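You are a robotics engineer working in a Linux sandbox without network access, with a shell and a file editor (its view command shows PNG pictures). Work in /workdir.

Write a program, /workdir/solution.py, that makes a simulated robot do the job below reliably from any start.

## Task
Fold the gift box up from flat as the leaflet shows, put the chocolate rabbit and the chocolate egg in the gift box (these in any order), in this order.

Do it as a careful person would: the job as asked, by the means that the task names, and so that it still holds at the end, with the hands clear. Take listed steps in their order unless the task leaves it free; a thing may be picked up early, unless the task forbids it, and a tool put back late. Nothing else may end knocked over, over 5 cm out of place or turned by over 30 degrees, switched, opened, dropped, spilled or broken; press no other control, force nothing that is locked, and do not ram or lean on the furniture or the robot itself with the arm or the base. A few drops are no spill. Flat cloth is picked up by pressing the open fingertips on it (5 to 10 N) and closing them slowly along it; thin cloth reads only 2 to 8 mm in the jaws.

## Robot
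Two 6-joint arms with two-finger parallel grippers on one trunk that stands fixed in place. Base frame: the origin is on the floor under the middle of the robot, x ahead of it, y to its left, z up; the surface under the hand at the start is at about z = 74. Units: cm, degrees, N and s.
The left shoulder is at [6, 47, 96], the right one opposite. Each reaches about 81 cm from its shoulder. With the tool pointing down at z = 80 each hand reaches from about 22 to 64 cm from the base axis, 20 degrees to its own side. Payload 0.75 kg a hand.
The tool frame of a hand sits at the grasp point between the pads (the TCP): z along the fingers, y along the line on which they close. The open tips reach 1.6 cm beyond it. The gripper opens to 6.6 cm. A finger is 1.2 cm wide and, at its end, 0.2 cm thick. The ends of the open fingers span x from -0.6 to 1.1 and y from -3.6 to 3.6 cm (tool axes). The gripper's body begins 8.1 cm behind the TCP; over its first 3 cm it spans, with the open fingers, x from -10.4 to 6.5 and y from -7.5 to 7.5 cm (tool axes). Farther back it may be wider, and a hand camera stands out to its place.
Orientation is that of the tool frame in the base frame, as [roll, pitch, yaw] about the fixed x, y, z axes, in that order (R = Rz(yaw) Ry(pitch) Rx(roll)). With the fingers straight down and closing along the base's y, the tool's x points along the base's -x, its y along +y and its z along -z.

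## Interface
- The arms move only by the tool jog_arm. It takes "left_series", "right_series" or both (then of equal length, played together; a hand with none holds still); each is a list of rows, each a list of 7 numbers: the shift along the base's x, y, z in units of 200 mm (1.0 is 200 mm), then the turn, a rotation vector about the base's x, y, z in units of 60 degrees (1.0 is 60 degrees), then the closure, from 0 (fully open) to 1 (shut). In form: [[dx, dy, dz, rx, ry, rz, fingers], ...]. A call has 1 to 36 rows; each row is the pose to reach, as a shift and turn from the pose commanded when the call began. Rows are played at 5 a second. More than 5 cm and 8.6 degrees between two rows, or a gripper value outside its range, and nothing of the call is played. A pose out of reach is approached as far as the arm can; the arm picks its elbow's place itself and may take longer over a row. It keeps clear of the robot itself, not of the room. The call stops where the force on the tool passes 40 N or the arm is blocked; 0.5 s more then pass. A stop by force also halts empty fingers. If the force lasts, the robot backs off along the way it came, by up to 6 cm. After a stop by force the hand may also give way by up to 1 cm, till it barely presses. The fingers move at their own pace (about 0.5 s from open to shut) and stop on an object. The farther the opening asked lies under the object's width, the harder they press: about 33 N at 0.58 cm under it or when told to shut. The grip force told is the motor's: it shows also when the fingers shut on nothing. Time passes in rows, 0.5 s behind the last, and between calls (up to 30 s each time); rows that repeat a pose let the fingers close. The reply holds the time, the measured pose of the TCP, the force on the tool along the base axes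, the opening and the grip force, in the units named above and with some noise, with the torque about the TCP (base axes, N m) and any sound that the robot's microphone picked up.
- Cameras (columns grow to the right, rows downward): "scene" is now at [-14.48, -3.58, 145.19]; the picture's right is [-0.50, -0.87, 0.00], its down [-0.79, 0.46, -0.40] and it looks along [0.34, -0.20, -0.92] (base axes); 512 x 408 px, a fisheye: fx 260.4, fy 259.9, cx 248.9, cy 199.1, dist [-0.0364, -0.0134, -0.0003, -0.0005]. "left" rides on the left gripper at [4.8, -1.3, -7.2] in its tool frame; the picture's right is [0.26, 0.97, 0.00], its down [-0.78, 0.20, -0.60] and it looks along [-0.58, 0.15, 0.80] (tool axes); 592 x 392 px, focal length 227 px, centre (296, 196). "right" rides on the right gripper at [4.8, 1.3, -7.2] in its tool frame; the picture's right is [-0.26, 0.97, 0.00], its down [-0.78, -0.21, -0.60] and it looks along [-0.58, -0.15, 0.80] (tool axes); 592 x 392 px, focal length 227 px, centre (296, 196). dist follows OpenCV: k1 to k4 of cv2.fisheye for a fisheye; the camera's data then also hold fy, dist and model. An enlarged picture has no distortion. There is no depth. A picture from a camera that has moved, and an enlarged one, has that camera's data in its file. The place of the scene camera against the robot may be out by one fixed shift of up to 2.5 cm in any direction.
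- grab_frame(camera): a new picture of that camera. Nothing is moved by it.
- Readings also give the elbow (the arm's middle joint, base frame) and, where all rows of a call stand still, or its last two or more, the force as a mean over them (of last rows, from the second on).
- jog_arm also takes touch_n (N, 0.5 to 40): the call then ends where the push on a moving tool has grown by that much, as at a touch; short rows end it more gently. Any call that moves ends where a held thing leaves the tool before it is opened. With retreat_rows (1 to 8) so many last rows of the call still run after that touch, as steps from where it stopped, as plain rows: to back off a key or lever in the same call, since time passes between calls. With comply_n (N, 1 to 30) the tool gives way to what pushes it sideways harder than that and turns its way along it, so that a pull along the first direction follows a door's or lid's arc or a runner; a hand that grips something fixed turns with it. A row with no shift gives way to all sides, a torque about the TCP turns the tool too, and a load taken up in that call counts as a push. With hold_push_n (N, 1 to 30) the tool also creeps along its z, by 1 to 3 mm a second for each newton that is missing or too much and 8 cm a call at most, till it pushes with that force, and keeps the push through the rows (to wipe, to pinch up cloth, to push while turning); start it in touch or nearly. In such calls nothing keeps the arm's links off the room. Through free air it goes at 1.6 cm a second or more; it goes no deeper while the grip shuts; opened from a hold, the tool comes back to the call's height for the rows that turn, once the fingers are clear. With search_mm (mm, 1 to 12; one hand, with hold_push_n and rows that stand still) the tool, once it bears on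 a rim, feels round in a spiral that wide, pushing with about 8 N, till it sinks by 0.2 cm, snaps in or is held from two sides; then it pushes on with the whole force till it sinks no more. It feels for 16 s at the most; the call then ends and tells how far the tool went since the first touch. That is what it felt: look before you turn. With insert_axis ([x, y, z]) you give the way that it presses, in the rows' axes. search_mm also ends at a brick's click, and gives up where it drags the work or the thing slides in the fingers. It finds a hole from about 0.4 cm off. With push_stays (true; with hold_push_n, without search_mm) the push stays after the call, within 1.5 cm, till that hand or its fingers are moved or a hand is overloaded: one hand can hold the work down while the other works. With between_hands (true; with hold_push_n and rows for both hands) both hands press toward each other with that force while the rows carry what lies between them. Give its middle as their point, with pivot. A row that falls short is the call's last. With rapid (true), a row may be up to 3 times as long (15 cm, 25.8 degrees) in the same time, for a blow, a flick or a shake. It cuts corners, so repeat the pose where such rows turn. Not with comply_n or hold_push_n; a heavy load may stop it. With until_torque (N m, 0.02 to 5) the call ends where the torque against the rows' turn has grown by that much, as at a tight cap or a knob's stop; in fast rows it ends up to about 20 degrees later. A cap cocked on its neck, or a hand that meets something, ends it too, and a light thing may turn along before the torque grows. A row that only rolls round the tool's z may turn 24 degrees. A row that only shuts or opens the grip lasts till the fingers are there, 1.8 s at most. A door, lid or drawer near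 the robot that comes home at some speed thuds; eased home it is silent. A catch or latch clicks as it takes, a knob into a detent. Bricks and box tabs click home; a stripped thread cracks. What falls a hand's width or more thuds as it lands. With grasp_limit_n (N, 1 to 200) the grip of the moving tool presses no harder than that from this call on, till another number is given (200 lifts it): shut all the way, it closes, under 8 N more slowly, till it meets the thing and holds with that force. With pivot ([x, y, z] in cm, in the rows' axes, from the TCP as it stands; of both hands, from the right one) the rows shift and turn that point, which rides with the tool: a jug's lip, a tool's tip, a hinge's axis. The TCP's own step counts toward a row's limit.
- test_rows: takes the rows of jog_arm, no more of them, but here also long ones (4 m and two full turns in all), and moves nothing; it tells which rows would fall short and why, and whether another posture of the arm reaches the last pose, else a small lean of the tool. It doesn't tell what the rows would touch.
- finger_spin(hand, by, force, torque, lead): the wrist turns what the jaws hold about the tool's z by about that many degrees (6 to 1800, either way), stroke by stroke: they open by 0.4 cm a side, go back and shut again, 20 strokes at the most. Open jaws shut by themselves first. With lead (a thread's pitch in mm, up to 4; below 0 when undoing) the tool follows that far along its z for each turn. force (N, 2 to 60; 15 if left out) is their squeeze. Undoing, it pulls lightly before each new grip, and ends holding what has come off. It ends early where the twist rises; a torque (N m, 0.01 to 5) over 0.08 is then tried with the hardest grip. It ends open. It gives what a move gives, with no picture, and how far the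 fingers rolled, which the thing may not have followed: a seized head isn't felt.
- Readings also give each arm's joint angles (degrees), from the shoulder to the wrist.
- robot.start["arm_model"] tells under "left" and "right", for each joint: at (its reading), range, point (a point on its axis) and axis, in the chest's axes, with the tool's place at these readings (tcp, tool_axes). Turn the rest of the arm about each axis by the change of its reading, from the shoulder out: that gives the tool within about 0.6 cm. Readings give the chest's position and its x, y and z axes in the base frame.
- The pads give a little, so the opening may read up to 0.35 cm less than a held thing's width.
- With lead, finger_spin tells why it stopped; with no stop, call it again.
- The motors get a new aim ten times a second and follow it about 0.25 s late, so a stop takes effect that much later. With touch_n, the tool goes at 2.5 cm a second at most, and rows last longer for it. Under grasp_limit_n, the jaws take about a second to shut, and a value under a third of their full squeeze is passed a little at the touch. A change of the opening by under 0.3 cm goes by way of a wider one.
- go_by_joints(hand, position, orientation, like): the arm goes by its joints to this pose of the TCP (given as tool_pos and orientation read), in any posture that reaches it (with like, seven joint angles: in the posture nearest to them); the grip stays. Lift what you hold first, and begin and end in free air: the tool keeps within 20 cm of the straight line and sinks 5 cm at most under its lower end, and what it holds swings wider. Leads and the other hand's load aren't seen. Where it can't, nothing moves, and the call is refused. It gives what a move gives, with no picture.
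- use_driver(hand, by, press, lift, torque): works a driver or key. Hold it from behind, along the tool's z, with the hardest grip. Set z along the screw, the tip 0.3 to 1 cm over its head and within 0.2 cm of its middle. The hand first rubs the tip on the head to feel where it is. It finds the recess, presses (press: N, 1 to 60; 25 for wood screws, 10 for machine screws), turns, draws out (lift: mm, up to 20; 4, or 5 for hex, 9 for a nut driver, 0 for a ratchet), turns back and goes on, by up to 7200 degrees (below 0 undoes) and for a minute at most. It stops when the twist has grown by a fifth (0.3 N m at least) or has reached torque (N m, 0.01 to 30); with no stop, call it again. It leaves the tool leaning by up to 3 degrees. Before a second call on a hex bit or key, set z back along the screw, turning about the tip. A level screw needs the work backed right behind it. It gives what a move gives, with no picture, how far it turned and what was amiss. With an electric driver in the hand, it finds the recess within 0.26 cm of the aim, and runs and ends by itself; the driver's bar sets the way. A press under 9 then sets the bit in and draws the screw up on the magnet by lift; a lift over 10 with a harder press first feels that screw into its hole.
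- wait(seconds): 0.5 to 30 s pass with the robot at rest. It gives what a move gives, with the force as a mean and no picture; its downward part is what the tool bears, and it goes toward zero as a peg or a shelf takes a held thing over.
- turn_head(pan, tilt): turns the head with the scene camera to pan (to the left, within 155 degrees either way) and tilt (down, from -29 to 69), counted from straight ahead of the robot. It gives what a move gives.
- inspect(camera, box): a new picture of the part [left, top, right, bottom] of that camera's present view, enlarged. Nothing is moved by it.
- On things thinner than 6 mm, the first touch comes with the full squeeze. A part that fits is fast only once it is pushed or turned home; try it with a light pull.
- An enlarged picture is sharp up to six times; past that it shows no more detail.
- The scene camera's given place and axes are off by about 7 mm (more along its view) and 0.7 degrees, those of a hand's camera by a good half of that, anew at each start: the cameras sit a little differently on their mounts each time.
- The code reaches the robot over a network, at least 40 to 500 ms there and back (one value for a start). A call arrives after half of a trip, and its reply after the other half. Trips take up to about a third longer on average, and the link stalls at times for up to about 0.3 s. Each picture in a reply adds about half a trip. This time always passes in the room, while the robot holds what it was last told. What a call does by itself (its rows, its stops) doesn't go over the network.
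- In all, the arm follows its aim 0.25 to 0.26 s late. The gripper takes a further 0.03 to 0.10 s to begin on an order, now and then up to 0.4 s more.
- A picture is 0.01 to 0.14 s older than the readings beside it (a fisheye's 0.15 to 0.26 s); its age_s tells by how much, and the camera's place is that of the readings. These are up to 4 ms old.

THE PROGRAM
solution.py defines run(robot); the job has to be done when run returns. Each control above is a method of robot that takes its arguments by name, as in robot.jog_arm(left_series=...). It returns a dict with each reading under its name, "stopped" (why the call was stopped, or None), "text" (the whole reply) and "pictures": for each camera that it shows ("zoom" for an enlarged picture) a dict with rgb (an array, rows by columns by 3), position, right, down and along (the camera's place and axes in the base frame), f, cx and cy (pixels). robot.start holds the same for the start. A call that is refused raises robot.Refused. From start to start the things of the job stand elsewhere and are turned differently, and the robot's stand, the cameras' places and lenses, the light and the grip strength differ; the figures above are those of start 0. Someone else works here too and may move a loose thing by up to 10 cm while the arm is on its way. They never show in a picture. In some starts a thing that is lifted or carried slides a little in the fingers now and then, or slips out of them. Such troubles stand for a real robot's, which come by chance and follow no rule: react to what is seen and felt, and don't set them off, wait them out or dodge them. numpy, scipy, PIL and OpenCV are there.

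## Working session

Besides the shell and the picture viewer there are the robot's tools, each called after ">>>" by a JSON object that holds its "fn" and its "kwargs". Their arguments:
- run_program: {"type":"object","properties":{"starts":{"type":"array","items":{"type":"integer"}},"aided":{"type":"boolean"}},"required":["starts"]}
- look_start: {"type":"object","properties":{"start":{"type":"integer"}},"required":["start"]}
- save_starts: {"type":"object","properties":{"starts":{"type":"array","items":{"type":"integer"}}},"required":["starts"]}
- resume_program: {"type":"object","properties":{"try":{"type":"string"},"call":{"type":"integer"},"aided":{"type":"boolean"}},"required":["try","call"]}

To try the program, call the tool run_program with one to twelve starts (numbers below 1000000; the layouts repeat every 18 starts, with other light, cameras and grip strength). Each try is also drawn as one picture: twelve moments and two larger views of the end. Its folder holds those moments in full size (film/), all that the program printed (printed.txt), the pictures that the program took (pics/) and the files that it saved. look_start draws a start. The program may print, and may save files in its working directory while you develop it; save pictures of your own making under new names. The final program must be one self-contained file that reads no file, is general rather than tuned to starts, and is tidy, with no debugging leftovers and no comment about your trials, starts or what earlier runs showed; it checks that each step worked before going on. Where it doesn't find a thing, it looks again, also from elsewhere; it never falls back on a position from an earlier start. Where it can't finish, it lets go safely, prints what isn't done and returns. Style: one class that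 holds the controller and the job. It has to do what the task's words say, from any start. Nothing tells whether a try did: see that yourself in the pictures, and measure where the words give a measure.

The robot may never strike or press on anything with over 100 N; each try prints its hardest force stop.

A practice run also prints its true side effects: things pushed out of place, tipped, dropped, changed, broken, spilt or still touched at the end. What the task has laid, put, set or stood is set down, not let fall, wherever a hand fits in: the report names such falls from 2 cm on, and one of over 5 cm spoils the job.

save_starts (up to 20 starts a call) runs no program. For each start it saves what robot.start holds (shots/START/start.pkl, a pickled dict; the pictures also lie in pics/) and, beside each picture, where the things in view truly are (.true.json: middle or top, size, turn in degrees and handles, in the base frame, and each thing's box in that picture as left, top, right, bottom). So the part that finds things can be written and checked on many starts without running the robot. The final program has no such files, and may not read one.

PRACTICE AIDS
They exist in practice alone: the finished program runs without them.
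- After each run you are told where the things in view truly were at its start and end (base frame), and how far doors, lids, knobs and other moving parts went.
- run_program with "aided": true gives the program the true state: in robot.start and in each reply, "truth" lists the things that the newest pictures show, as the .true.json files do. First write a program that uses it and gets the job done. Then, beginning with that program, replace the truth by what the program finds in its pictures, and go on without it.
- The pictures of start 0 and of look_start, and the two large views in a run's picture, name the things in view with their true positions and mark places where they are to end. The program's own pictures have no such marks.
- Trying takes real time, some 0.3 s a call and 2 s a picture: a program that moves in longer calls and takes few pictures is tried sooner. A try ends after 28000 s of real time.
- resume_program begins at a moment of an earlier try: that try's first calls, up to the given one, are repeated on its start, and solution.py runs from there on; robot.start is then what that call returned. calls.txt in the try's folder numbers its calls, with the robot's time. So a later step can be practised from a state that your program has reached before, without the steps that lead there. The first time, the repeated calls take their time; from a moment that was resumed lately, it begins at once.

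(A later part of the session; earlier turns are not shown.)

```bash
cd /workdir; cat dev/p4_fold.py
```

```text
    # ------------------------------------------------------------ folding

    def drag(self, x, y, yaw):
        """Slide the blank to a place with a fingertip on each end wall or, once that is up, on the floor."""
        middle, yaw = np.array([x - 0.5 * (self.middle[0] > x + 0.5), y, TABLE]), yaw + 0.05 * (yaw - self.yaw)
        count = int(max(np.linalg.norm(middle - self.middle), abs(yaw - self.yaw) / 5)) + 2
        poses = list(zip(np.linspace(self.middle, middle, count), np.linspace(self.yaw, yaw, count)))
        tracks, axes = {}, {}
        for k, hand in self.hands.items():
            if self.folds["end", k] > 30:
                grips = [(0, 3.8, oriented(-X * k * 26, 90 * k + self.yaw))]
            elif self.folds["flap", k] > 55:
                grips = [(0, 11.7, oriented(0 * X, 90 * k + self.yaw))]
            else:
                grips = [(across, 11.7, oriented(-X * k * 20, spin * k))
                         for spin, across in product((0, 90), (0, 2.5, -2.5, 4.5, -4.5))]
            options = [([point + turn(Z * angle) @ [across, along * k, CARD] for point, angle in poses], grip)
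                       for across, along, grip in grips]
            tracks[k], axes[k] = max(options, key=lambda option: min(
                1.5, *(self.clearance(k, option[0][end], option[1], 0) for end in (0, -1))))
            hand.point = TIP
        self.drive({k: [(tracks[k][0] + 12 * Z, axes[k], 0), (tracks[k][0] + 7 * Z,)] for k in SIDES}, degrees=7)
        self.drive({k: [(tracks[k][0] + 1.2 * Z,)] for k in SIDES}, free=True)
        self.confirm_box()
        self.drive({k: [(tracks[k][0],)] for k in SIDES}, step=0.5)
        self.touch(SIDES, CARD)
        # A shoulder that rises on the way takes some of the push off the fingertip.
        rising = {k: self.joints_for(k, tracks[k][-1] - axes[k] @ TIP, axes[k])[0][1] < hand.q[1]
                  for k, hand in self.hands.items()}
        self.drive({k: [(None,)] * 2 for k in SIDES}, {k: -10 * Z for k in SIDES}, loading=True)
        self.drive({k: [(np.r_[point[:2], self.aim(k)[2]],) for point in tracks[k][1:]] for k in SIDES},
                   {k: [-(16 if rising[k] else 9) * Z] for k in SIDES}, dwell=2)
        self.middle, self.yaw = middle, yaw

    def crease(self, k):
        """Pin the other long wall and tip the blank up by the edge of this one, which loosens the crease there."""
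        def arc(angle):
            return -HALF_WIDTH + 16.95 * cos(angle), 0.8, table + 16.95 * sin(angle)

        def along(angle):
            return -9 * cos(angle - 6), 0, -9 * sin(angle - 6)

        self.line_up(k, self.best_attitude(k, (8.8, 0.8, 1), [(lean, 25, -90) for lean in (10, 8, 6)], OPEN))
        self.hands[k].point = (0.6, OPEN / 2, 1.6)
        self.work(k, (12.1, 2.8, 8), (11.9, 0.8, 1.5), free=True)
        self.hold(-k, 7.6, 0.8, self.best_attitude(
            -k, (7.6, 0.8, CARD), [(lean, *HOLDING[1:]) for lean in range(0, -13, -3)], 0))
        table = self.feel_table(k, 11.8, 0.8)
        self.work(k, arc(0), push=[(-1, 0, 0), (-2, 0, 0), (-4, 0, -1)], step=0.35)
        self.work(k, *[arc(0)] * 4, push=(-9, 0, -1), brace=(-2.7, 0, -17))
        for angles in ((1, 2, 3.5, 5, 7, 9), (11, 13.5, 16, 18.5, 21), (24, 27, 30, 33, 36, 36)):
            self.work(k, *map(arc, angles), push=along(angles[-1]), step=1)
        self.work(k, *map(arc, (32, 28, 24, 20)), push=(-3, 0, 0), step=2)
        self.work(k, (12.1, 0.8, 4), push=(0, 0, 0), brace=(0, 0, -10), step=1)

    def raise_wall(self, k):
        """Get a fingertip under the loosened long wall and lay it far over, so that it stays upright."""
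        def edge(angle, under):
            return 6 + WALL * cos(angle), 3, WALL * sin(angle) - under

        def face(angle, radius=4.0):
            return (HALF_WIDTH + radius * cos(angle) + 0.2 * sin(angle), 3,
                    0.15 + radius * sin(angle) - 0.2 * cos(angle))

        self.line_up(k, self.best_attitude(k, (8.8, 3, 1), [(lean, 28, -90) for lean in (11, 9, 7)], OPEN))
        self.hands[k].point = (0.6, OPEN / 2, 1.6)
        self.work(k, (12, 5, 8), (12, 3, 1.5), free=True)
        self.hold(-k, 0.7, 1.5)
        table = self.feel_table(k, 12, 3)
        self.work(k, (11.8, 3, table + 0.05), (10.8, 3, table + 0.05), push=[(0, 0, 0)], step=0.6)
        self.work(k, edge(15, 0.85), edge(20, 0.9), push=(-6, 0, 1), brace=(-2, 0, -17), step=0.7)
        self.work(k, *map(edge, (30, 40, 50, 60, 70), (1.0, 1.1, 1.2, 1.4, 1.5)), push=(-4, 0, 0), step=0.7)
        self.work(k, *map(face, (90, 100, 110, 120, 130, 138), (3.2, 3.5, 3.8, 4, 4, 4)), push=(-3, 0, -3.5), step=0.7)
        self.work(k, face(150), push=(-4.5, 0, -7), step=0.2, dwell=2)
        self.call("wait", seconds=10)
        self.folds["wall", k] = 90
        self.work(k, *map(face, range(130, 79, -10)), (9, 3, 3.5), push=(0, 0, 0), brace=(0, 0, -10), step=1)
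        self.work(k, (9, 5, 8))

    def loosen_flap(self, k):
        """Lift the box by its near wall to get a fingertip under the end flap, and bend that off the table."""
        x, wall = -2.5 * k, (6.4 * k, -2)
        self.line_up(k, (0, 20, 0))
        self.hands[k].point = (0.25, k * OPEN / 2, 1.6)
        self.work(k, (x, 20.6, 9), (x, 20.6, 1.5), free=True)
        self.work(-k, (*wall, 9, HOLDING, 4), (*wall, 6), free=True)
        self.confirm_box()
        self.work(-k, (*wall, 2.6), free=True)
        self.set_jaws(-k, 0, rows=4, grasp_limit_n=200)
        table = self.feel_table(k, x, 20.5)
        self.work(-k, (*wall, 4.5), step=0.5, dwell=2)
        self.work(k, (x, 20.3, table + 0.15), (x, 18.7, table + 0.2), push=[(0, 0, 0)], step=0.5)
        self.work(-k, (*wall, 2.6), push=(0, 0, -10), step=0.5, dwell=2)
        self.work(k, *((x, y, table + z) for y, z in ((18.2, 0.5), (17.6, 0.9), (17, 1.3), (16.4, 1.7))),
                  push=[(0, -3, 0), (0, -6, 0)], brace=(0, -4, -10), step=0.3, dwell=10)
        self.work(k, (x, 18, 2), (x, 19.5, 3.2), push=(0, 0, 0), brace=(0, 0, 0))
        self.set_jaws(-k, 3, rows=4)

    def bend_flap(self, k):
        """Pin the end wall and push the loosened flap up from below, so that the crease next to the wall gives."""
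        self.rise(8)
        self.hands[k].point = (0.25, k * 1.1, 1.6)
        self.work(k, (0, 20.6, 8, (0, 30, 0), 2.2), (0, 20.6, 1.5), free=True)
        self.hold(-k, 0, -10.6, (0, 35, 90))
        table = self.feel_table(k, 0, 20.4)
        self.work(k, (0, 20.2, table + 0.1), (0, 18.5, table + 0.2), push=[(0, 0, 0), (0, -2, 0)], step=0.5)
        for y, z in ((18.1, 1.4), (17.3, 2.4), (16.3, 3.1), (15.4, 3.2), (14.4, 3.1)):
            self.work(k, (0, y, table + z), push=(0, -2.5, 0), step=0.5)
        self.call("wait", seconds=10)
        self.work(k, (0, 15.4, 2.9), (0, 17, 2.3), (0, 20, 2), (0, 21, 4), push=(0, 0, 0), step=1)

    def fold_ears(self, k, walls):
        """Take each named ear of this end between the jaws and sweep it far into the box."""
        def at(x, y, z, lean):
            return x * side, y, z, (lean * side, 15, 90)

        self.line_up(k, (0, 15, 90), 3.6)
        self.hold(-k, 0, 3)
        if self.folds["flap", k] > 40:  # the ears' tips would catch on so steep a flap
            self.work(k, (0, 14.5, 7), (0, 15.5, 3.5), (0, 17.8, 1.3), (0, 15.5, 3.5), (0, 14, 8), step=1.2)
        for side in walls:
            self.hands[k].point = (0, -1.8 * side, 1.6)
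            self.work(k, at(9.3, 12.8, 8, 0), at(9.3, 12.8, 1.4, 0), free=True)
            for places in ([(6.3, 12.9, 14)], [(4.2, 12.2, 14)], [(2.9, 10.3, 8)], [(2.9, 8, 0), (4, 6.3, -6)],
                           [(5.1, 5.8, -8)]):
                self.work(k, *(at(x, y, 1.4, lean) for x, y, lean in places), step=1, degrees=3, dwell=1)
            self.call("wait", seconds=1)
            self.folds["ear", k, side] = 90
            self.work(k, at(4, 6.5, 1.5, -5), at(2.9, 8.5, 1.6, 0), at(2.9, 11.5, 2, 0), at(2.9, 12.5, 8, 0), step=1.5)

    def right_walls(self, k):
        """Push both long walls in, and then the ears of this end, until they stand straight."""
        self.line_up(k, (0, 15, 90), 4.5)
        self.hold(-k, 0, 3)
        for side in SIDES:
            self.hands[k].point = (0, -2.25 * side, 1.6)
            self.work(k, (9.8 * side, 4, 8), (9.8 * side, 4, 3.5))
            self.work(k, (6.4 * side, 4, 3.5), step=1, dwell=1)
            self.work(k, (8.5 * side, 4, 3.5), (8.5 * side, 4, 8))
        self.hands[k].point = TIP
        self.work(k, (0, 12.3, 7.5, (0, 10, 90), OPEN), (0, 12.3, 3), free=True)
        self.work(k, (0, 9.0, 3), step=0.7, dwell=1)
        self.work(k, (0, 11.5, 3), (0, 11.5, 8))

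    def curl_flap(self, k):
        """Get a fingertip under the bent flap and lay it far over, so that it stays upright."""
        def at(lean, *places):
            return [(0, y, z, (0, lean, 0)) for y, z in places]

        def face(*angles):
            return [(TOP_HINGE + 3.1 * cos(a) + 0.15 * sin(a), 0.15 + 3.1 * sin(a) - 0.15 * cos(a)) for a in angles]

        self.line_up(k, (0, 14, 0))
        self.hands[k].point = (0.25, k * OPEN / 2, 1.6)
        self.work(k, (0, 20, 9), (0, 19.6, 1.3), free=True)
        self.hold(-k, 0, 3.3)
        self.work(k, *at(14, (18, 1.3), (17.2, 1.8)), push=(0, -1, 0), step=0.6)
        self.work(k, *at(14, (16.2, 2.3)), push=(0, -2, 0), step=0.6)
        self.work(k, *at(14, (15.3, 2.7)), push=(0, -3, 0), step=0.6)
        self.work(k, *at(14, (14.3, 2.9)), push=(0, -3, 0), step=0.6)
        self.work(k, *at(15, *face(105, 120)), push=(0, -2, -2), step=0.7, dwell=2)
        self.work(k, *at(22, *face(135)), push=(0, -2, -3), step=0.7, dwell=2)
        self.work(k, *at(22, *face(145, 155)), push=(0, -1.5, -4), step=0.7, dwell=2)
        self.call("wait", seconds=8)
        self.work(k, *at(22, *face(135, 120, 105, 90), (16, 3.5)), push=(0, 0, 0), step=1)

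    def lift_end(self, k):
        """Grip the curled panel and lift the end wall by it, which loosens the wall's crease."""
        def at(angle):
            lean = -angle / 2
            return (0, HALF_LENGTH + WALL * cos(angle) + 2.05 * sin(lean),
                    0.15 + WALL * sin(angle) + 2.05 * cos(lean), (0, lean, 0))

        self.work(k, (0, TOP_HINGE, 7, UPRIGHT, 4), (0, TOP_HINGE, 5))
        self.work(k, (0, TOP_HINGE, 2.2, UPRIGHT), free=True)
        self.set_jaws(k, 0, rows=4, grasp_limit_n=200)
        self.folds["end", k] = 20
        self.work(k, *map(at, (8, 16, 24, 32, 40)), push=(0, -1, 3), step=1, dwell=10)
        self.work(k, at(32), at(24), push=(0, 0, 0), step=1)
        self.set_jaws(k, 5.3)

    def roll_end(self, k):
        """Raise the end wall with the outer finger and hold it there, while the inner one rolls the flap in."""
        def outer(y, z, lean=38, opening=OPEN):
            return 0, y - opening / 2 * cos(lean), z + opening / 2 * sin(lean), (0, lean, 0), opening

        def face(angle, radius):
            return outer(HALF_LENGTH + radius * cos(angle) + 0.2 * sin(angle),
                         0.15 + radius * sin(angle) - 0.2 * cos(angle))

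        if self.folds["end", k] < 32:
            self.work(k, outer(15.5, 4, 10), outer(15.8, 2))
            self.work(k, outer(15.5, 0.5), free=True)
            self.work(k, outer(13.2, 0.5), outer(12.4, 1.5), push=(0, -2, 1), step=0.7)
        else:
            self.work(k, outer(15, 7), outer(14.2, 2), free=True)
        self.work(k, *map(face, (40, 50, 60, 70, 78), (3.5, 3.6, 3.7, 3.8, 3.9)), push=(0, -3, 0), step=0.7, dwell=1)
        self.work(k, outer(9.35, 4.1), push=(0, -4, 0), step=0.3, dwell=3)
        self.work(k, *(outer(9.35, 4.1, 38 - 1.25 * i, OPEN - 0.41 * i) for i in range(1, 9)), step=0.15, dwell=1)
        opening = self.hands[k].opening
        self.work(k, *(outer(9.35, 4.2, lean, opening) for lean in (21, 14)), push=(0, -3.5, -1.5), degrees=2.5, dwell=1)
        self.work(k, *(outer(9.35, 4.1, lean, opening) for lean in (7, 0)), push=(0, -3, -3.5), degrees=2.5, dwell=1)
        self.work(k, outer(9.35, 3, 0, opening), push=(0, -2, -4), step=0.25, dwell=1)
        self.work(k, outer(9.35, 2, 0, opening), push=(0, -1.5, -3.5), step=0.25, dwell=1)
        self.work(k, outer(9.35, 1.8, 0, 2.9), outer(9.35, 1.6, 0, 2.5), push=(0, -1, -2), step=0.12, dwell=1)
        self.work(k, outer(9.35, 1.5, 0, 2.1), outer(9.35, 1.5, 0, 1.7), push=(0, -1, -1), step=0.12, dwell=1)

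    def latch(self, k):
        """Pinch the double wall at its foot and ease the pinch while drawing it down: its tabs click into the slots."""
        for _ in range(3):
            self.work(k, (0, 8.95, 1.5, UPRIGHT, 0), push=(0, 0, 0), step=0.15, dwell=5, grasp_limit_n=200)
            for height, squeeze, press in ((1.1, 9, 9), (0.8, 5, 7), (0.6, 3, 4)):
                self.work(k, (0, 8.95, height), push=[(0, 0, -press)], step=0.08, dwell=3, grasp_limit_n=squeeze)
            self.set_jaws(k, 2.6, grasp_limit_n=200)
            if self.clicks[k]:
                break
            self.work(k, (0, 8.5, 2.2), (0, 8.5, 1.5), push=[(0, 0, 0)], free=True)
        self.work(k, (0, 9, 8.5), push=[(0, 0, 0)])

    def bring_box(self, place):
        """Have the box lie at a place: within its margins of a pose (x, y, yaw)."""
        def there(tried):
            return np.all(np.abs(np.r_[self.middle[:2], self.yaw] - place.pose) < place.margins * (1 + 0.15 * tried))

        self.until(there, lambda: self.drag(*place.pose), self.look, tries=6)

    def wall_place(self, near):
        """Where to work on the near or the far long wall, with room between deck, table edge and leaflet."""
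        def leaflet_foot(*offsets):
            return next((x for x in np.arange(40, 70, 0.25)
                         if self.leaflet_gap([[x, WORK_Y + y, TABLE] for y in offsets]) < 0), 70)

        if near:
            least = max(35.3, self.table_edge + 12.3)
            most = np.clip(leaflet_foot(0) - 12, least + 1, least + 2.2)
        else:
            most = max(np.clip(leaflet_foot(-3, 3, 9) - 15.4, 31, 35.3), self.table_edge + 10.3)
            least = max(most - 2.3, self.table_edge + 8.3)
        yaw = np.clip(self.leaflet[1], -8, 8) if leaflet_foot(-15, 0, 15) < most + 17 else 0
        return SimpleNamespace(pose=((least + most) / 2, WORK_Y + 2.5 * bool(self.table_edge), yaw),
                               margins=np.array([(most - least) / 2, 2.5, 4]))

    def end_place(self, *margins):
        """Where to work on the ends."""
        return SimpleNamespace(pose=(max(35.8, self.table_edge + 8), 1, 0), margins=np.array(margins))
```

```bash
cd /workdir; sed -n 18,155p dev/p3_motion.py
```

```text
        self.worker = LEFT  # the hand that works while the other one holds the box
        self.carrying = False
        self.clicks = {k: 0 for k in SIDES}  # of the tabs at each end
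        self.resync()

    # ------------------------------------------------------------ moving the arms

    def new_hand(self, name):
        model, chest = self.reading["arm_model"][name], np.array(self.reading["chest position"])
        axis = np.array(model["axis"])[JOINTS]
        u, _, v = np.linalg.svd(np.array(model["tool_axes"]).T)
        arm = SimpleNamespace(at=np.array(model["at"])[JOINTS], range=np.array(model["range"])[JOINTS],
                              point=np.array(model["point"])[JOINTS] + chest, tcp=model["tcp"] + chest,
                              axis=axis / np.linalg.norm(axis, axis=1, keepdims=True), axes=u @ v)
        return SimpleNamespace(name=name, arm=arm, point=TIP, opening=OPEN,
                               error=np.zeros(3), twist=np.eye(3), mount=np.zeros(3), mount_turn=np.zeros(3))

    def call(self, control, **arguments):
        try:
            reply = getattr(self.robot, control)(**arguments)
        except self.robot.Refused as refusal:
            self.resync(False)
            raise RuntimeError(f"{control} was refused: {refusal}") from refusal
        self.reading = {**self.reading, **reply}
        heard = [line for line in reply["text"].splitlines() if line.startswith("heard")]
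        self.clicks[self.worker] += "".join(heard).count("click")
        return reply

    def read_pose(self, k):
        name = NAMES[k]
        axes = Rotation.from_euler("xyz", self.reading[name + "_orientation"], degrees=True).as_matrix()
        return np.array(self.reading[name + "_tool_pos"]), axes

    def read_joints(self, k):
        guess = np.array(self.reading[NAMES[k] + "_joint angles"])[JOINTS]
        return inverse(self.hands[k].arm, *self.read_pose(k), guess)[0]

    def width(self, k):
        return self.reading[NAMES[k] + "_grip_width"]

    def tip(self, k):
        """Where the hand's working point has got to."""
        hand, (tcp, axes) = self.hands[k], self.read_pose(k)
        return tcp + hand.error + axes @ hand.twist @ hand.point

    def aim(self, k):
        """Where the hand's working point is meant to be."""
        hand = self.hands[k]
        return hand.tcp + hand.axes @ hand.point

    def rest_command(self, k):
        """The command that the robot holds after it has stopped a call."""
        arm, q = self.hands[k].arm, self.read_joints(k)
        return forward(arm, q + sag(arm, q) + BAND * AT_REST)[:2]

    def resync(self, stopped=True):
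        """Go on from where the hands are; only a stop changes the pose that the robot holds them at."""
        for k, hand in self.hands.items():
            tcp, axes = self.read_pose(k)
            hand.tcp, hand.axes, hand.q = tcp + hand.error, axes @ hand.twist, self.read_joints(k)
            hand.drag, hand.push = AT_REST.copy(), np.zeros(3)
            if stopped:
                hand.sent, hand.trim, hand.gain = self.rest_command(k), np.zeros(3), 1

    def joints_for(self, k, tcp, axes):
        hand = self.hands[k]
        return inverse(hand.arm, tcp - hand.error, axes @ hand.twist.T, hand.q)

    def plan(self, k, way, step, degrees):
        """Fine steps (TCP, axes, opening) through waypoints (point, axes, opening); None keeps a value."""
        hand = self.hands[k]
        point, (tilt, spin), opening = self.aim(k), tilt_and_spin(hand.axes), hand.opening
        steps = []
        for waypoint in way:
            target, axes, width = (*waypoint, None, None)[:3]
            target = point if target is None else np.asarray(target, float)
            new_tilt, new_spin = (tilt, spin) if axes is None else tilt_and_spin(axes)
            opening = opening if width is None else width
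            angle = np.hypot(np.linalg.norm(new_tilt - tilt), new_spin - spin)
            count = max(1, int(np.ceil(max(np.linalg.norm(target - point) / step, angle / degrees) - 1e-6)))
            for part in np.arange(1, count + 1) / count:
                axes = oriented(tilt + (new_tilt - tilt) * part, spin + (new_spin - spin) * part)
                steps.append((point + (target - point) * part - axes @ hand.point, axes, opening))
            point, tilt, spin = target, new_tilt, new_spin
        return steps

    def commands(self, k, steps, pushes, loading):
        """What to ask of the soft joints so that the hand follows the steps and exerts the pushes.

        Each joint is led by its sag, by its friction band in the way it moves (or, when loading,
        in the way it pushes) and by the torque that the push needs.
        """
        hand, rows = self.hands[k], []
        for (tcp, axes, opening), push in zip(steps, pushes):
            q, reached = self.joints_for(k, tcp, axes)
            if not reached:
                self.resync(False)
                raise RuntimeError(f"the {hand.name} hand does not reach that far")
            jacobian = forward(hand.arm, q)[2]
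            lever = 0.573 * jacobian[:3] + np.cross(jacobian[3:].T, axes @ hand.point / 100).T
            strain = lever.T @ push / STIFFNESS
            hand.drag = np.clip(strain / 0.2 if loading else hand.drag + (q - hand.q) / 0.08, -1, 1)
            hand.q, hand.tcp, hand.axes, hand.push = q, tcp, axes, push
            tcp, axes, _ = forward(hand.arm, q + sag(hand.arm, q) + BAND * hand.drag + strain)
            rows.append((tcp + hand.trim, axes, opening))
        return rows

    def within_limits(self, series):
        """The same series with rows put in wherever a step is longer than the robot takes."""
        last = {k: self.hands[k].sent for k in series}
        result = {k: [] for k in series}
        for rows in zip(*series.values()):
            moves = {k: (row[0] - last[k][0], turn_of(row[1] @ last[k][1].T)) for k, row in zip(series, rows)}
            count = max(int(max(np.linalg.norm(shift) / 4.8, np.linalg.norm(angle) / 8.3)) + 1
                        for shift, angle in moves.values())
            for (k, (shift, angle)), row in zip(moves.items(), rows):
                result[k] += [(last[k][0] + shift * part, turn(angle * part) @ last[k][1], row[2])
                              for part in np.arange(1, count + 1) / count]
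                last[k] = row
        return result

    def play(self, series, **options):
        """Send series of commands to the robot; raises RuntimeError if it stops short of their end."""
        slips = 0
        while any(series.values()):
            series = self.within_limits(series)
            rows = {NAMES[k] + "_series": [
                [*map(float, (tcp - self.hands[k].sent[0]) / 20),
                 *map(float, turn_of(axes @ self.hands[k].sent[1].T) / 60), float(1 - opening / OPEN)]
                for tcp, axes, opening in series[k][:36]] for k in series}
            reply = self.call("jog_arm", **rows, **options)
            stop, played = reply["stopped"], 36
            if stop and "held thing" in stop and slips < 4 and not self.carrying:
                # Card that shifts in the jaws ends the call like this: take the rows up again.
                slips, row = slips + 1, re.search(r"row (\d+)", stop)
                played, count = max(0, int(row.group(1)) - 2) if row else 0, len(next(iter(series.values())))
                for k, hand in self.hands.items():
                    series.setdefault(k, [(*hand.sent, hand.opening)] * count)
```

```bash
cd /workdir; cat dev/p5_job.py; cat dev/wrap.py; cat dev/e14.py dev/e19.py; cat dev/mk.sh dev/lg.sh dev/lc.sh dev/ed.py dev/brief.py
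```

```text
    # ------------------------------------------------------------ the chocolates

    def sight(self, picture, name):
        """Note where a picture shows a chocolate on the table; gives it, or None."""
        for thing in find_chocolates(picture, self.middle):
            if thing.name == name and self.leaflet_gap([[*thing.place, TABLE]]) > 1:
                self.things[name] = thing
                return thing
        return None

    def find(self, name):
        """Look for a chocolate where it last was, then all over the mat, then through the hands' cameras."""
        self.stand_aside()
        views = [(self.things[name].place, (13, 13))] if name in self.things else []
        for middle, reach in views + [((42, y), (24, 26)) for y in (25, -25, 0)]:
            if self.sight(self.zoom(middle, reach), name):
                return self.things[name]
        for k in SIDES:
            for x, y in ((36, 38), (40, 22), (40, 6), (30, 6)):
                view = np.array([x, k * y, TABLE + 16]), oriented(-X * k * RESTING[1], 0), OPEN
                if self.clearance(k, *view) < 1:
                    continue
                self.drive({k: [view]}, step=3.5)
                if self.sight(self.hand_picture(k), name):
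                    self.stand_aside()
                    return self.things[name]
            self.stand_aside()
        raise RuntimeError(f"the {name} is nowhere to be seen")

    def obstacles(self, name):
        """Balls on the edges of the box and in the other chocolate."""
        edges = np.vstack([np.linspace(corners, np.roll(corners, 1, 0), 12).reshape(-1, 3)
                           for _, corners in panels(self.folds)])
        edges = self.middle + edges[edges[:, 2] > 1.5] @ turn(Z * self.yaw).T
        others = [placed_balls(thing)[0] for other, thing in self.things.items() if other != name]
        return np.vstack([np.c_[edges, np.full(len(edges), CARD / 2)], *others])

    def plan_grasp(self, thing, place, yaw):
        """How to take a chocolate to a place, gripped along a yaw there (if any), with room and the least lean."""
        balls, grip = placed_balls(thing)
        around, head = self.obstacles(thing.name), balls[balls[:, 2] > grip[2] + 3]
        near_side = 1 if thing.place[1] + place[1] > 2 * self.middle[1] else -1
        turns = [0] if yaw is None else (yaw - thing.yaw) % 180 - np.array([0, 180])
        best = None
        for lean in (0, 10, 20, 30):
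            for k, heading, spin in product(SIDES, range(0, 360 if lean else 1, 45),
                                            (thing.yaw + 90) % 180 - np.array([0, 180])):
                axes = oriented(turn(Z * heading) @ X * lean, spin)
                point = np.r_[grip[:2], max(grip[2], TABLE + 1.2 + OPEN / 2 * abs(axes[2, 1]))]
                tips = axes @ np.subtract(TIP, PADS)
                room = min(self.clearance(k, point + tips, axes, OPEN, around),
                           self.clearance(k, point + tips + 9 * Z, axes, OPEN),
                           hand_gap(point - axes @ PADS, axes, 5, head) + 1)
                for angle in turns if room > -1 else ():
                    if max(abs(spin), abs(spin + angle)) > 155:
                        continue
                    there = self.clearance(k, np.r_[place, point[2] + CARD] + turn(Z * angle) @ tips,
                                           turn(Z * angle) @ axes, 5.6, around)
                    score = min(room, there + 0.5, 1) - lean / 30 - (abs(spin) + abs(angle)) / 900 + 0.3 * k * near_side
                    if min(room, there) > -1 and (best is None or score > best.score):
                        best = SimpleNamespace(k=k, point=point, axes=axes, turn=angle, room=min(room, there), score=score)
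            if best and best.score > 0.95 - lean / 30:
                break
        return best

    def pick(self, name, place, yaw):
        """Grip a chocolate, after a close look from above it; gives the grasp."""
        thing = self.things[name]
        for _ in range(4):
            grasp = self.plan_grasp(thing, place, yaw)
            if grasp is None:
                raise RuntimeError(f"no hand has room to take the {name}")
            k = self.worker = grasp.k
            self.hands[k].point = PADS
            balls = placed_balls(thing)[0]
            hover = np.r_[grasp.point[:2], max((balls[:, 2] + balls[:, 3]).max() + 3, TABLE + 8.5)]
            turning = [np.clip(hover[0], 32, 42), hover[1], TABLE + 18]
            self.drive({k: [(turning, grasp.axes, OPEN), (np.r_[hover[:2], TABLE + 14],), (hover,)]},
                       step=3.5, degrees=7, free=True)
            seen = self.sight(self.hand_picture(k), name)
            if seen and np.linalg.norm(seen.place - thing.place) < 2 and abs(sin(seen.yaw - thing.yaw)) < sin(25):
                break
            self.stand_aside()
            thing = seen or self.find(name)
        else:
            raise RuntimeError(f"the {name} is not where it seemed to be")
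        change = (seen.yaw - thing.yaw + 90) % 180 - 90
        grasp.axes, grasp.turn = turn(Z * change) @ grasp.axes, grasp.turn - change
        grasp.point[:2] = seen.place
        self.drive({k: [(np.r_[seen.place, hover[2] - 1.5], grasp.axes)]}, step=1, free=True)
        self.drive({k: [(grasp.point + 0.5 * Z,)]}, step=1.2, dwell=2)
        if self.tip(k)[2] > grasp.point[2] + 1.5:
            raise RuntimeError(f"the fingers do not get down beside the {name}")
        self.drive({k: [(grasp.point,)]}, step=0.3, free=True)
        self.set_jaws(k, 0, rows=8, grasp_limit_n=GENTLE)
        if self.width(k) < 3.5:
            raise RuntimeError(f"the fingers have missed the {name}")
        return grasp

    def carry(self, name, grasp, place):
        """Carry a gripped chocolate to above a place: low over the table, and higher only over what is in the way."""
        k, around = grasp.k, self.obstacles(name)
        line = np.linspace(grasp.point[:2], place, int(np.linalg.norm(place - grasp.point[:2]) / 2) + 2)
        apart = np.linalg.norm(line[:, None] - around[:, :2], axis=2) - around[:, 3]
        lifts = 1.5 + (around[:, 2] + around[:, 3] - TABLE - 2 * (apart - 6).clip(0)).max(1, initial=0)
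        roomy = [x > DECK + 12 and self.leaflet_gap([[x + 12, y, TABLE + 10]]) > 0 for x, y in line[1:-1]]
        parts = np.cumsum([0, *roomy, 1]) / (sum(roomy) + 1)
        self.carrying = True
        self.drive({k: [(grasp.point + lifts[0] * Z,)]}, step=1, dwell=1)
        self.drive({k: [(np.r_[point, grasp.point[2] + lift], turn(Z * grasp.turn * part) @ grasp.axes)
                        for point, lift, part in zip(line, lifts, parts)]}, free=True)

    def put(self, name, grasp, place, floor):
        """Set the carried chocolate down on a floor of that height and draw the hand off it."""
        k, point = grasp.k, np.r_[place, grasp.point[2] + floor]
        self.drive({k: [(np.r_[place, self.aim(k)[2]],), (point + Z,)]}, step=1.2, free=True)
        if self.width(k) < 3.5:
            raise RuntimeError(f"the {name} has slipped out of the fingers")
        self.drive({k: [(point - 0.25 * Z,)]}, step=0.3, dwell=2)
        self.carrying = False
        self.set_jaws(k, min(OPEN, self.width(k) + 1.4), rows=6)
        self.things[name].place = place
        self.drive({k: [(point + 10 * Z,)]}, step=1.5, grasp_limit_n=200)

    def in_the_way(self, name, place):
        """Whether a chocolate at a place would be touched as the blank is brought in and folded."""
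        margin, work = ((4.5, (18, 28)), (9, (24, 36)))[name == "rabbit"]
        for part in np.linspace(0, 1, 5):
            middle = self.middle[:2] + part * ([WORK_X, WORK_Y] - self.middle[:2])
            own = np.abs((place - middle) @ turn(Z * self.yaw * (1 - part))[:2, :2])
            if np.linalg.norm((own - [HALF_WIDTH + WALL, FLAP_EDGE]).clip(0)) < margin:
                return True
        return bool(np.all(np.abs(place - [WORK_X - 1.5, WORK_Y - 2]) < work))

    def park(self, name):
        """Stand a chocolate at the nearest place that is out of the way."""
        thing, other = self.find(name), self.obstacles(name)[:, :2]
        places = [place for place in map(np.array, product(np.arange(36.0, 47, 2), np.arange(-46.0, 47)))
                  if not any(self.in_the_way(name, place + [0, y]) for y in (-2.5, 2.5))
                  and np.linalg.norm(other - place, axis=1).min(initial=np.inf) > 10]
        if not places:
            raise RuntimeError(f"there is no place for the {name} to wait")
        place = min(places, key=lambda place: np.linalg.norm(place - thing.place))
        grasp = self.pick(name, place, None)
        self.carry(name, grasp, place)
        self.put(name, grasp, place, 0)

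    def in_the_box(self, name):
        return bool(np.all(np.abs(self.own(LEFT, np.r_[self.things[name].place, TABLE])[:2]) < (4.3, 6.8)))

    def stow(self, name):
        """Set a chocolate into the end of the box that is farther from the other one."""
        def berth():
            return self.spot(end, 0, 4 - overhang, 0)[:2]

        other = next(thing for other, thing in self.things.items() if other != name)
        end, overhang = max(SIDES, key=lambda k: np.linalg.norm(self.spot(k, 0, 4, 0)[:2] - other.place)), 0
        grasp, yaw = self.pick(name, berth(), self.yaw), self.yaw
        balls, grip = placed_balls(self.things[name])
        along = (balls[:, :3] - grip) @ turn(Z * grasp.turn).T @ self.own_axes(end)[:, 1]
        overhang = ((along + balls[:, 3]).max() + (along - balls[:, 3]).min()) / 2
        self.glance()
        self.carry(name, grasp, berth())
        if self.glance():
            self.drive({grasp.k: [(np.r_[berth(), self.aim(grasp.k)[2]],
                                   turn(Z * (self.yaw - yaw)) @ self.hands[grasp.k].axes)]}, free=True)
        self.put(name, grasp, berth(), CARD)

    # ------------------------------------------------------------ the job

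    def until(self, done, step, look, tries=4):
        """Repeat a step until a look shows that it has worked; done is told how often it has been tried."""
        for tried in range(tries + 1):
            if done(tried):
                return
            if tried == tries:
                raise RuntimeError(f"it did not work in {tries} tries")
            try:
                step()
            except RuntimeError as trouble:
                print(f"trying again: {trouble}")
                self.back_off()
            look()

    def look(self):
        """Measure where the box lies and how its panels stand."""
        self.stand_by()
        self.locate_box()
        self.folds = measure_folds(self.picture, self.middle, self.yaw, self.folds)

    def clear_space(self):
        """Move the chocolates that are in the way of the folding."""
        picture = self.zoom((42, 0), (20, 44))
        for name in CHOCOLATES:
            self.sight(picture, name)
            if self.in_the_way(name, self.things[name].place):
                self.until(lambda _: not self.in_the_way(name, self.things[name].place),
                           lambda: self.park(name), lambda: self.find(name))
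                self.stand_by()
                self.locate_box()

    def fold(self, angle, wanted, place, *steps):
        """Bring the box to a place and fold on it until a picture shows the wanted angle, or nearly so on repeats."""
        def attempt():
            self.clear_space()
            self.bring_box(place)
            for step in steps:
                step()

        self.until(lambda tried: angle() >= wanted * (1 - 0.03 * tried), attempt, self.look)

    def fold_walls(self):
        far, near = self.wall_place(False), self.wall_place(True)
        self.fold(lambda: self.folds["wall", RIGHT], 8, far, lambda: self.crease(LEFT))
        self.fold(lambda: self.folds["wall", LEFT], 7, near, lambda: self.crease(RIGHT))
        self.fold(lambda: self.folds["wall", RIGHT], 86, near, lambda: self.raise_wall(RIGHT))
        self.fold(lambda: self.folds["wall", LEFT], 86, far, lambda: self.raise_wall(LEFT))

    def fold_corners(self):
        place = self.end_place(1.2, 1.7, 4)
        for k in SIDES:
            self.fold(lambda: self.folds["flap", k], 25, place, lambda: self.loosen_flap(k), lambda: self.bend_flap(k))
        for k in SIDES:
            self.fold(lambda: min(self.folds["ear", k, side] for side in SIDES), 60, place,
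                      lambda: self.fold_ears(k, [side for side in (k, -k) if self.folds["ear", k, side] < 60]))
        self.fold(lambda: min(self.folds["wall", k] for k in SIDES), 82, self.end_place(2.5, 4, 9),
                  lambda: self.right_walls(RIGHT))

    def fold_end(self, k):
        def roll():
            self.line_up(k, UPRIGHT)
            self.hold(-k, 0, 3.3)
            if self.folds["end", k] < 12:
                self.lift_end(k)
            self.roll_end(k)
            self.latch(k)

        def latched_angle():
            return self.folds["end", k] if self.clicks[k] and self.folds["flap", k] >= 100 else 0

        place = self.end_place(2.5, 4, 9)
        self.fold(lambda: self.folds["flap", k], 70, place, lambda: self.curl_flap(k))
        self.fold(latched_angle, 75, place, roll)

    def put_in(self, name):
        def look():
            self.find(name)
            self.spot_box(self.middle)

        look()
        self.until(lambda _: self.in_the_box(name), lambda: self.stow(name), look, tries=6)

    def find_all(self):
        for name in CHOCOLATES:
            self.find(name)
        self.table_edge = find_table_edge(self.zoom((30, 0), (12, 44)))
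        self.locate_box()

    def job(self):
        steps = [("find the box", self.survey),
                 ("set the hands by the box", self.calibrate),
                 ("find the chocolates", self.find_all),
                 ("raise the long walls", self.fold_walls),
                 ("fold the ears in", self.fold_corners),
                 ("fold and latch the left end", lambda: self.fold_end(LEFT)),
                 ("fold and latch the right end", lambda: self.fold_end(RIGHT)),
                 ("put the egg into the box", lambda: self.put_in("egg")),
                 ("put the rabbit into the box", lambda: self.put_in("rabbit"))]
        for _ in range(3):
            try:
                while steps:
                    steps[0][1]()
                    steps.pop(0)
                print("Done: the box is folded and latched, and both chocolates are in it.")
                return
            except RuntimeError as trouble:
                print(f"Could not {steps[0][0]}: {trouble}.")
                self.back_off()
        print(f"Not done: {'; '.join(what for what, _ in steps)}.")


import pickle, glob, traceback, time
np.set_printoptions(precision=1, suppress=True, linewidth=200)
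def hands_gap(a,b):
    if np.linalg.norm(a[0]-b[0])>40: return 20.
    def boxes(o):
        w=o/2; B=[(-2.6,2.6,-7.6,7.6,-11.5,-7.0),(-10.6,-2.6,-2.3,2.3,-13,-8),(2.6,6.5,-2.6,2.6,-8.8,-5.8),(-2.8,2.8,-3,3,-22,-11)]
        for z0,z1,a,t in((-7,-3,1.7,2.8),(-3,-0.7,1.3,1.9),(-0.7,1.6,0.9,1.0)): B+=[(-a,a,w,w+t,z0,z1),(-a,a,-w-t,-w,z0,z1)]
        return np.array(B).reshape(-1,3,2)
    best=99
    for u,v in((a,b),(b,a)):
        Q=((hand_shape(u[2])@u[1].T+u[0]-v[0])@v[1])[:,None,:]; B=boxes(v[2])
        d=np.maximum(B[:,:,0]-Q,Q-B[:,:,1]); best=min(best,(np.linalg.norm(np.maximum(d,0),axis=2)+np.minimum(d.max(2),0)).min())
    return best
class Dev(GiftBoxRobot):
    def __init__(s,robot,resume=None):
        d=dict(log=open('log.txt','w'),n=0,states={},shots=[],last={},tag='',truth={})
        if resume:
            run,n=resume; st=pickle.load(open(sorted(glob.glob(f'/workdir/runs/{run}*'))[0]+'/states.pkl','rb'))
            s.__dict__.update(pickle.loads(st[max(k for k in st if k<=n)])); s.__dict__.update(d); s.robot=robot; s.n=n; s.reading={**s.reading,**robot.start}
            s.states={k:v for k,v in st.items() if k<=n}
            if s.scene is not None: s.scene['rgb']=np.zeros((408,512,3),np.uint8)
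        else: s.__dict__.update(d); GiftBoxRobot.__init__(s,robot)
    def say(s,*a): print(*a,file=s.log); s.log.flush()
    def snap(s):
        d={k:v for k,v in s.__dict__.items() if k not in('log','states','shots','robot','picture')}
        d['reading']={k:v for k,v in s.reading.items() if k not in('pictures','truth')}; d['picture']=None
        if s.scene is not None: d['scene']={k:v for k,v in s.scene.items() if k!='rgb'}
        s.states[s.n]=pickle.dumps(d)
    def save(s):
        pickle.dump(s.states,open('states.pkl','wb')); pickle.dump(s.shots,open('shots.pkl','wb'))
    def call(s,c,**a):
        s.n+=1; r=GiftBoxRobot.call(s,c,**a)
        for t in r.get('truth',[]): s.truth[t['name']]=t
        if r['stopped']: s.say('   STOP',r['stopped'][:150])
        for l in r['text'].split('\n'):
            if 'short' in l or l.startswith('heard'): s.say('   ',l[:170])
        return r
    def keep(s,p,kind):
        q=dict(p); q['rgb']=cv2.imencode('.png',p['rgb'])[1]
        s.shots.append(dict(n=s.n,tag=s.tag,kind=kind,pic=q,truth=dict(s.truth),middle=s.middle,yaw=s.yaw,poses={k:s.read_pose(k) for k in SIDES})); s.snap(); return p
    def zoom(s,m,r): return s.keep(GiftBoxRobot.zoom(s,m,r),'zoom')
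    def hand_picture(s,k): return s.keep(GiftBoxRobot.hand_picture(s,k),NAMES[k])
    def changes(s):
        o=''
        for n,t in sorted(s.truth.items()):
            if 'now' in t and n.startswith('gift'):
                if abs(t['now']-s.last.get(n,0))>1.5: o+=' '+''.join(w[0] for w in n.split()[2:]).upper()+f"={t['now']:.0f}"; s.last[n]=t['now']
            elif n in('gift box','chocolate rabbit','chocolate egg'):
                v=np.r_[t['centre'],t['yaw']/8,t['tilt']/8]
                if np.abs(v-s.last.get(n,0)).max()>0.25: o+=f" {n.split()[1]}={t['centre']}{t['yaw']:.0f},{t['tilt']}"; s.last[n]=v
        return o
    def play(s,series,**o):
        if len(series)==2 or True:
            n=len(next(iter(series.values()))); P={k:series.get(k,[(*s.hands[k].sent,s.hands[k].opening)]*n) for k in SIDES}
            g=min(hands_gap(P[1][i],P[-1][i]) for i in range(0,n,2))
            if g<-0.1: s.say('   gap %.1f'%g)
        GiftBoxRobot.play(s,series,**o)
    def drive(s,ways,*a,**o):
        try: GiftBoxRobot.drive(s,ways,*a,**o)
        finally:
            t=f'#{s.n}'
            for k in ways: t+=f" {NAMES[k][0]}{s.own(k,s.tip(k))} e{(s.tip(k)-s.aim(k))@s.own_axes(k)} F{np.linalg.norm(s.reading[NAMES[k]+'_wrist_force']):.0f} w{s.width(k):.1f}"
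            s.say(t+s.changes()); s.snap()
    def glance(s):
        m=s.middle; far=GiftBoxRobot.glance(s); t=s.truth.get('gift box'); s.snap()
        s.say(f'#{s.n} glance',*(('none',) if m is s.middle else (s.middle[:2]-m[:2],)),*(('err',s.middle[:2]-t['centre'][:2]) if t else ()),'FAR' if far else ''); return far
    def look(s):
        GiftBoxRobot.look(s); s.say('   folds',' '.join(f'{n[0][0]}{v}' for n,v in s.folds.items())); s.snap()
    def sight(s,p,name):
        t=GiftBoxRobot.sight(s,p,name); T=s.truth.get('chocolate '+name)
        s.say(f'#{s.n} {name}',*((f'r{t.rest}',t.place,f'y{t.yaw%360:.0f} m{t.misfit:.2f}') if t else ('unseen',)),*(('true',T['centre'][:2],T['yaw']) if T else ())); s.snap(); return t
    def plan_grasp(s,*a):
        g=GiftBoxRobot.plan_grasp(s,*a); s.say('   grasp',*((g.k,tilt_and_spin(g.axes)[0][:2],'spin %.0f'%tilt_and_spin(g.axes)[1],'turn %.0f room %.1f'%(g.turn,g.room)) if g else ('none',))); return g
    def locate_box(s):
        r=GiftBoxRobot.locate_box(s); t=s.truth.get('gift box'); s.snap()
        s.say(f'#{s.n} look',s.middle[:2],'%.1f scale %.3f'%(s.yaw,r),*(('err',s.middle[:2]-t['centre'][:2],'%.1f'%((s.yaw-t['yaw'])%180-90)) if t else ()),s.changes()); return r
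def traced(name):
    f=getattr(GiftBoxRobot,name)
    def g(s,*a,**k):
        b=[x for x in a if isinstance(x,(str,int,list,tuple))]; s.tag=f'{name}{b}'; s.say(f'== {s.tag} #{s.n}'); s.snap()
        try: return f(s,*a,**k)
        except RuntimeError as e: s.say('ERR',name,e); raise
        finally: s.save()
    setattr(Dev,name,g)
for name in 'survey calibrate drag crease raise_wall loosen_flap bend_flap fold_ears right_walls curl_flap lift_end brace_walls roll_end latch seat pick put park stow back_off'.split():
    if hasattr(GiftBoxRobot,name): traced(name)
def run(robot):
    s=Dev(robot)
    try: s.job()
    finally: s.save()
def st(s,k,t):
    f=np.array(s.reading[NAMES[k]+'_wrist_force'])@s.own_axes(k)
    T=s.truth; e='left' if k*(1 if T['gift box']['yaw']<0 else -1)>0 else 'right'
    a=[T[f'gift box {e} {n}']['now'] for n in('outer wall','wall top','inner wall')]
    print(t,'tip %.2f %.2f %.2f'%tuple(s.own(k,s.tip(k))),'F',f,'Fh %.0f'%np.linalg.norm(s.reading[NAMES[-k]+'_wrist_force']),'box',T['gift box']['centre'],T['gift box']['yaw'],T['gift box']['tilt'],'z',T[f'gift box {e} inner wall']['centre'][2],a,T['gift box front wall']['now'],T['gift box back wall']['now'])
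def loosen(s,k,N,lean):
        print('== try',k,N,lean)
        x=-2.5*k
        def at(a):
            return x, TOP_HINGE+5.2*cos(a)-1.1*sin(lean), table+5.2*sin(a)-1.1*cos(lean)
        s.line_up(k, (0, lean, 0))
        s.hands[k].point = (0.25, k * OPEN / 2, 1.6)
        s.work(k, (x, 20.6, 9), (x, 20.6, 1.5), free=True)
        s.work(-k, (6.4*k, -2, 9, HOLDING, 4), (6.4*k, -2, 6), free=True)
        s.confirm_box()
        s.work(-k, (6.4*k, -2, 2.6), free=True)
        s.set_jaws(-k,0,rows=4); st(s,k,'grip')
        table = s.feel_table(k, x, 20.5); st(s,k,'felt')
        s.work(-k, (6.4*k, -2, 4.2), step=0.5, dwell=2); st(s,k,'lift')
        s.work(k, (x,20.3,table+0.1),(x,18.8,table+0.15), push=[(0,0,0)], step=0.5); st(s,k,'under')
        s.work(-k, (6.4*k, -2, 2.6), push=(0,0,-8), step=0.5, dwell=2); st(s,k,'down')
        for angles in [(14,),(20,),(26,),(32,),(38,),(44,)]:
          s.work(k, *map(at,angles), push=[(0, -N * cos(a - 20), -N * sin(a - 20)) for a in angles], step=1, dwell=1 if angles[0]<44 else 10); st(s,k,angles[-1])
        s.work(k, (x, 19.5, 3.2), push=(0, 0, 0), brace=(0, 0, 0)); st(s,k,'off')
        s.set_jaws(-k,3,rows=4)
        s.rise(8); st(s,k,'end')
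def run(robot):
    s=Dev(robot,('084_start16',190))
    try:
        s.look()
        for k in SIDES:
            loosen(s,k,7,20); s.look(); print(s.folds['flap',k])
            s.line_up(k,(0,30,0)); s.bend_flap(k); s.look(); st(s,k,'bent'); print(s.folds['flap',k])
    except RuntimeError as e: print('ERR',e)
    finally: s.save()
#!/bin/bash
cd /workdir/dev; cat p[1-9]_*.py wrap.py $1.py > ../solution.py; python3 -c "import ast;ast.parse(open('/workdir/solution.py').read())"
#!/bin/bash
# lg.sh run [grep]: compact log
R=/workdir/runs/$1; [ -d $R ] || R=$(ls -d /workdir/runs/$1* | head -1); sed -e 's/\[ */[/g' -e 's/  */ /g' -e 's/ \]/]/g' -e 's/, 74.1\]/]/' $R/log.txt
#!/bin/bash
# lc.sh run from-pattern: only lines with changes
/workdir/dev/lg.sh $1 | awk "/$2/{f=1} f" | grep -vE "^#[0-9]+( [lr]\[[^]]*\] e\[[^]]*\] F[0-9]+ w[0-9.]+)+ ?$" | sed -e 's/stopped in //' -e 's/; the commanded.*//' | cut -c1-130
def sub(p,*pairs):
    p='/workdir/dev/'+p; t=open(p).read()
    for a,b in zip(pairs[::2],pairs[1::2]):
        assert t.count(a)==1,(a,t.count(a)); t=t.replace(a,b)
    open(p,'w').write(t)
def put(p,name,text):
    """replace a method or function by name (text includes its def line)"""
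    import re
    p='/workdir/dev/'+p; t=open(p).read(); m=re.search(r'^( *)def '+name+r'\(',t,re.M); ind=m.group(1)
    e=re.search(r'\n\n+(?= {0,%d}[^ \n])'%len(ind),t[m.start():]); end=m.start()+e.start() if e else len(t.rstrip())
    open(p,'w').write(t[:m.start()]+text.strip('\n')+t[end:])
import sys,re,glob
# one line per step: the range and final value of each hinge that changed, stops and clicks
for R in sorted(glob.glob('/workdir/runs/'+sys.argv[1]+'*')):
    print('##',R.split('/')[-1]); out=[]; cur=None
    for l in open(R+'/log.txt'):
        l=re.sub(r'\s+',' ',l.strip()).replace('[ ','[')
        if l.startswith('=='): cur=[l[3:],{},[]]; out.append(cur); continue
        if cur is None: continue
        for k,v in re.findall(r'\b([A-Z]{2,3})=(-?\d+)',l): cur[1].setdefault(k,[]).append(int(v))
        if re.match(r'STOP|ERR|gap|heard|cal|A,C|note',l): cur[2].append(l[:110].replace('heard','').replace('stopped in ',''))
        m=re.search(r'(rabbit|egg)=\S+ \S+ \S+',l)
        if m: cur[1][m.group(1)]=m.group(0)
        m=re.search(r'look.*err (\[.*?\] \S+)',l)
        if m: cur[1]['err']='e'+m.group(1)
    for n,d,x in out:
        print(n,*[v if isinstance(v,str) else f"{k}={str(max(v))+'>' if max(v)>v[-1]+3 else ''}{v[-1]}" for k,v in d.items()],*dict.fromkeys(x))
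```

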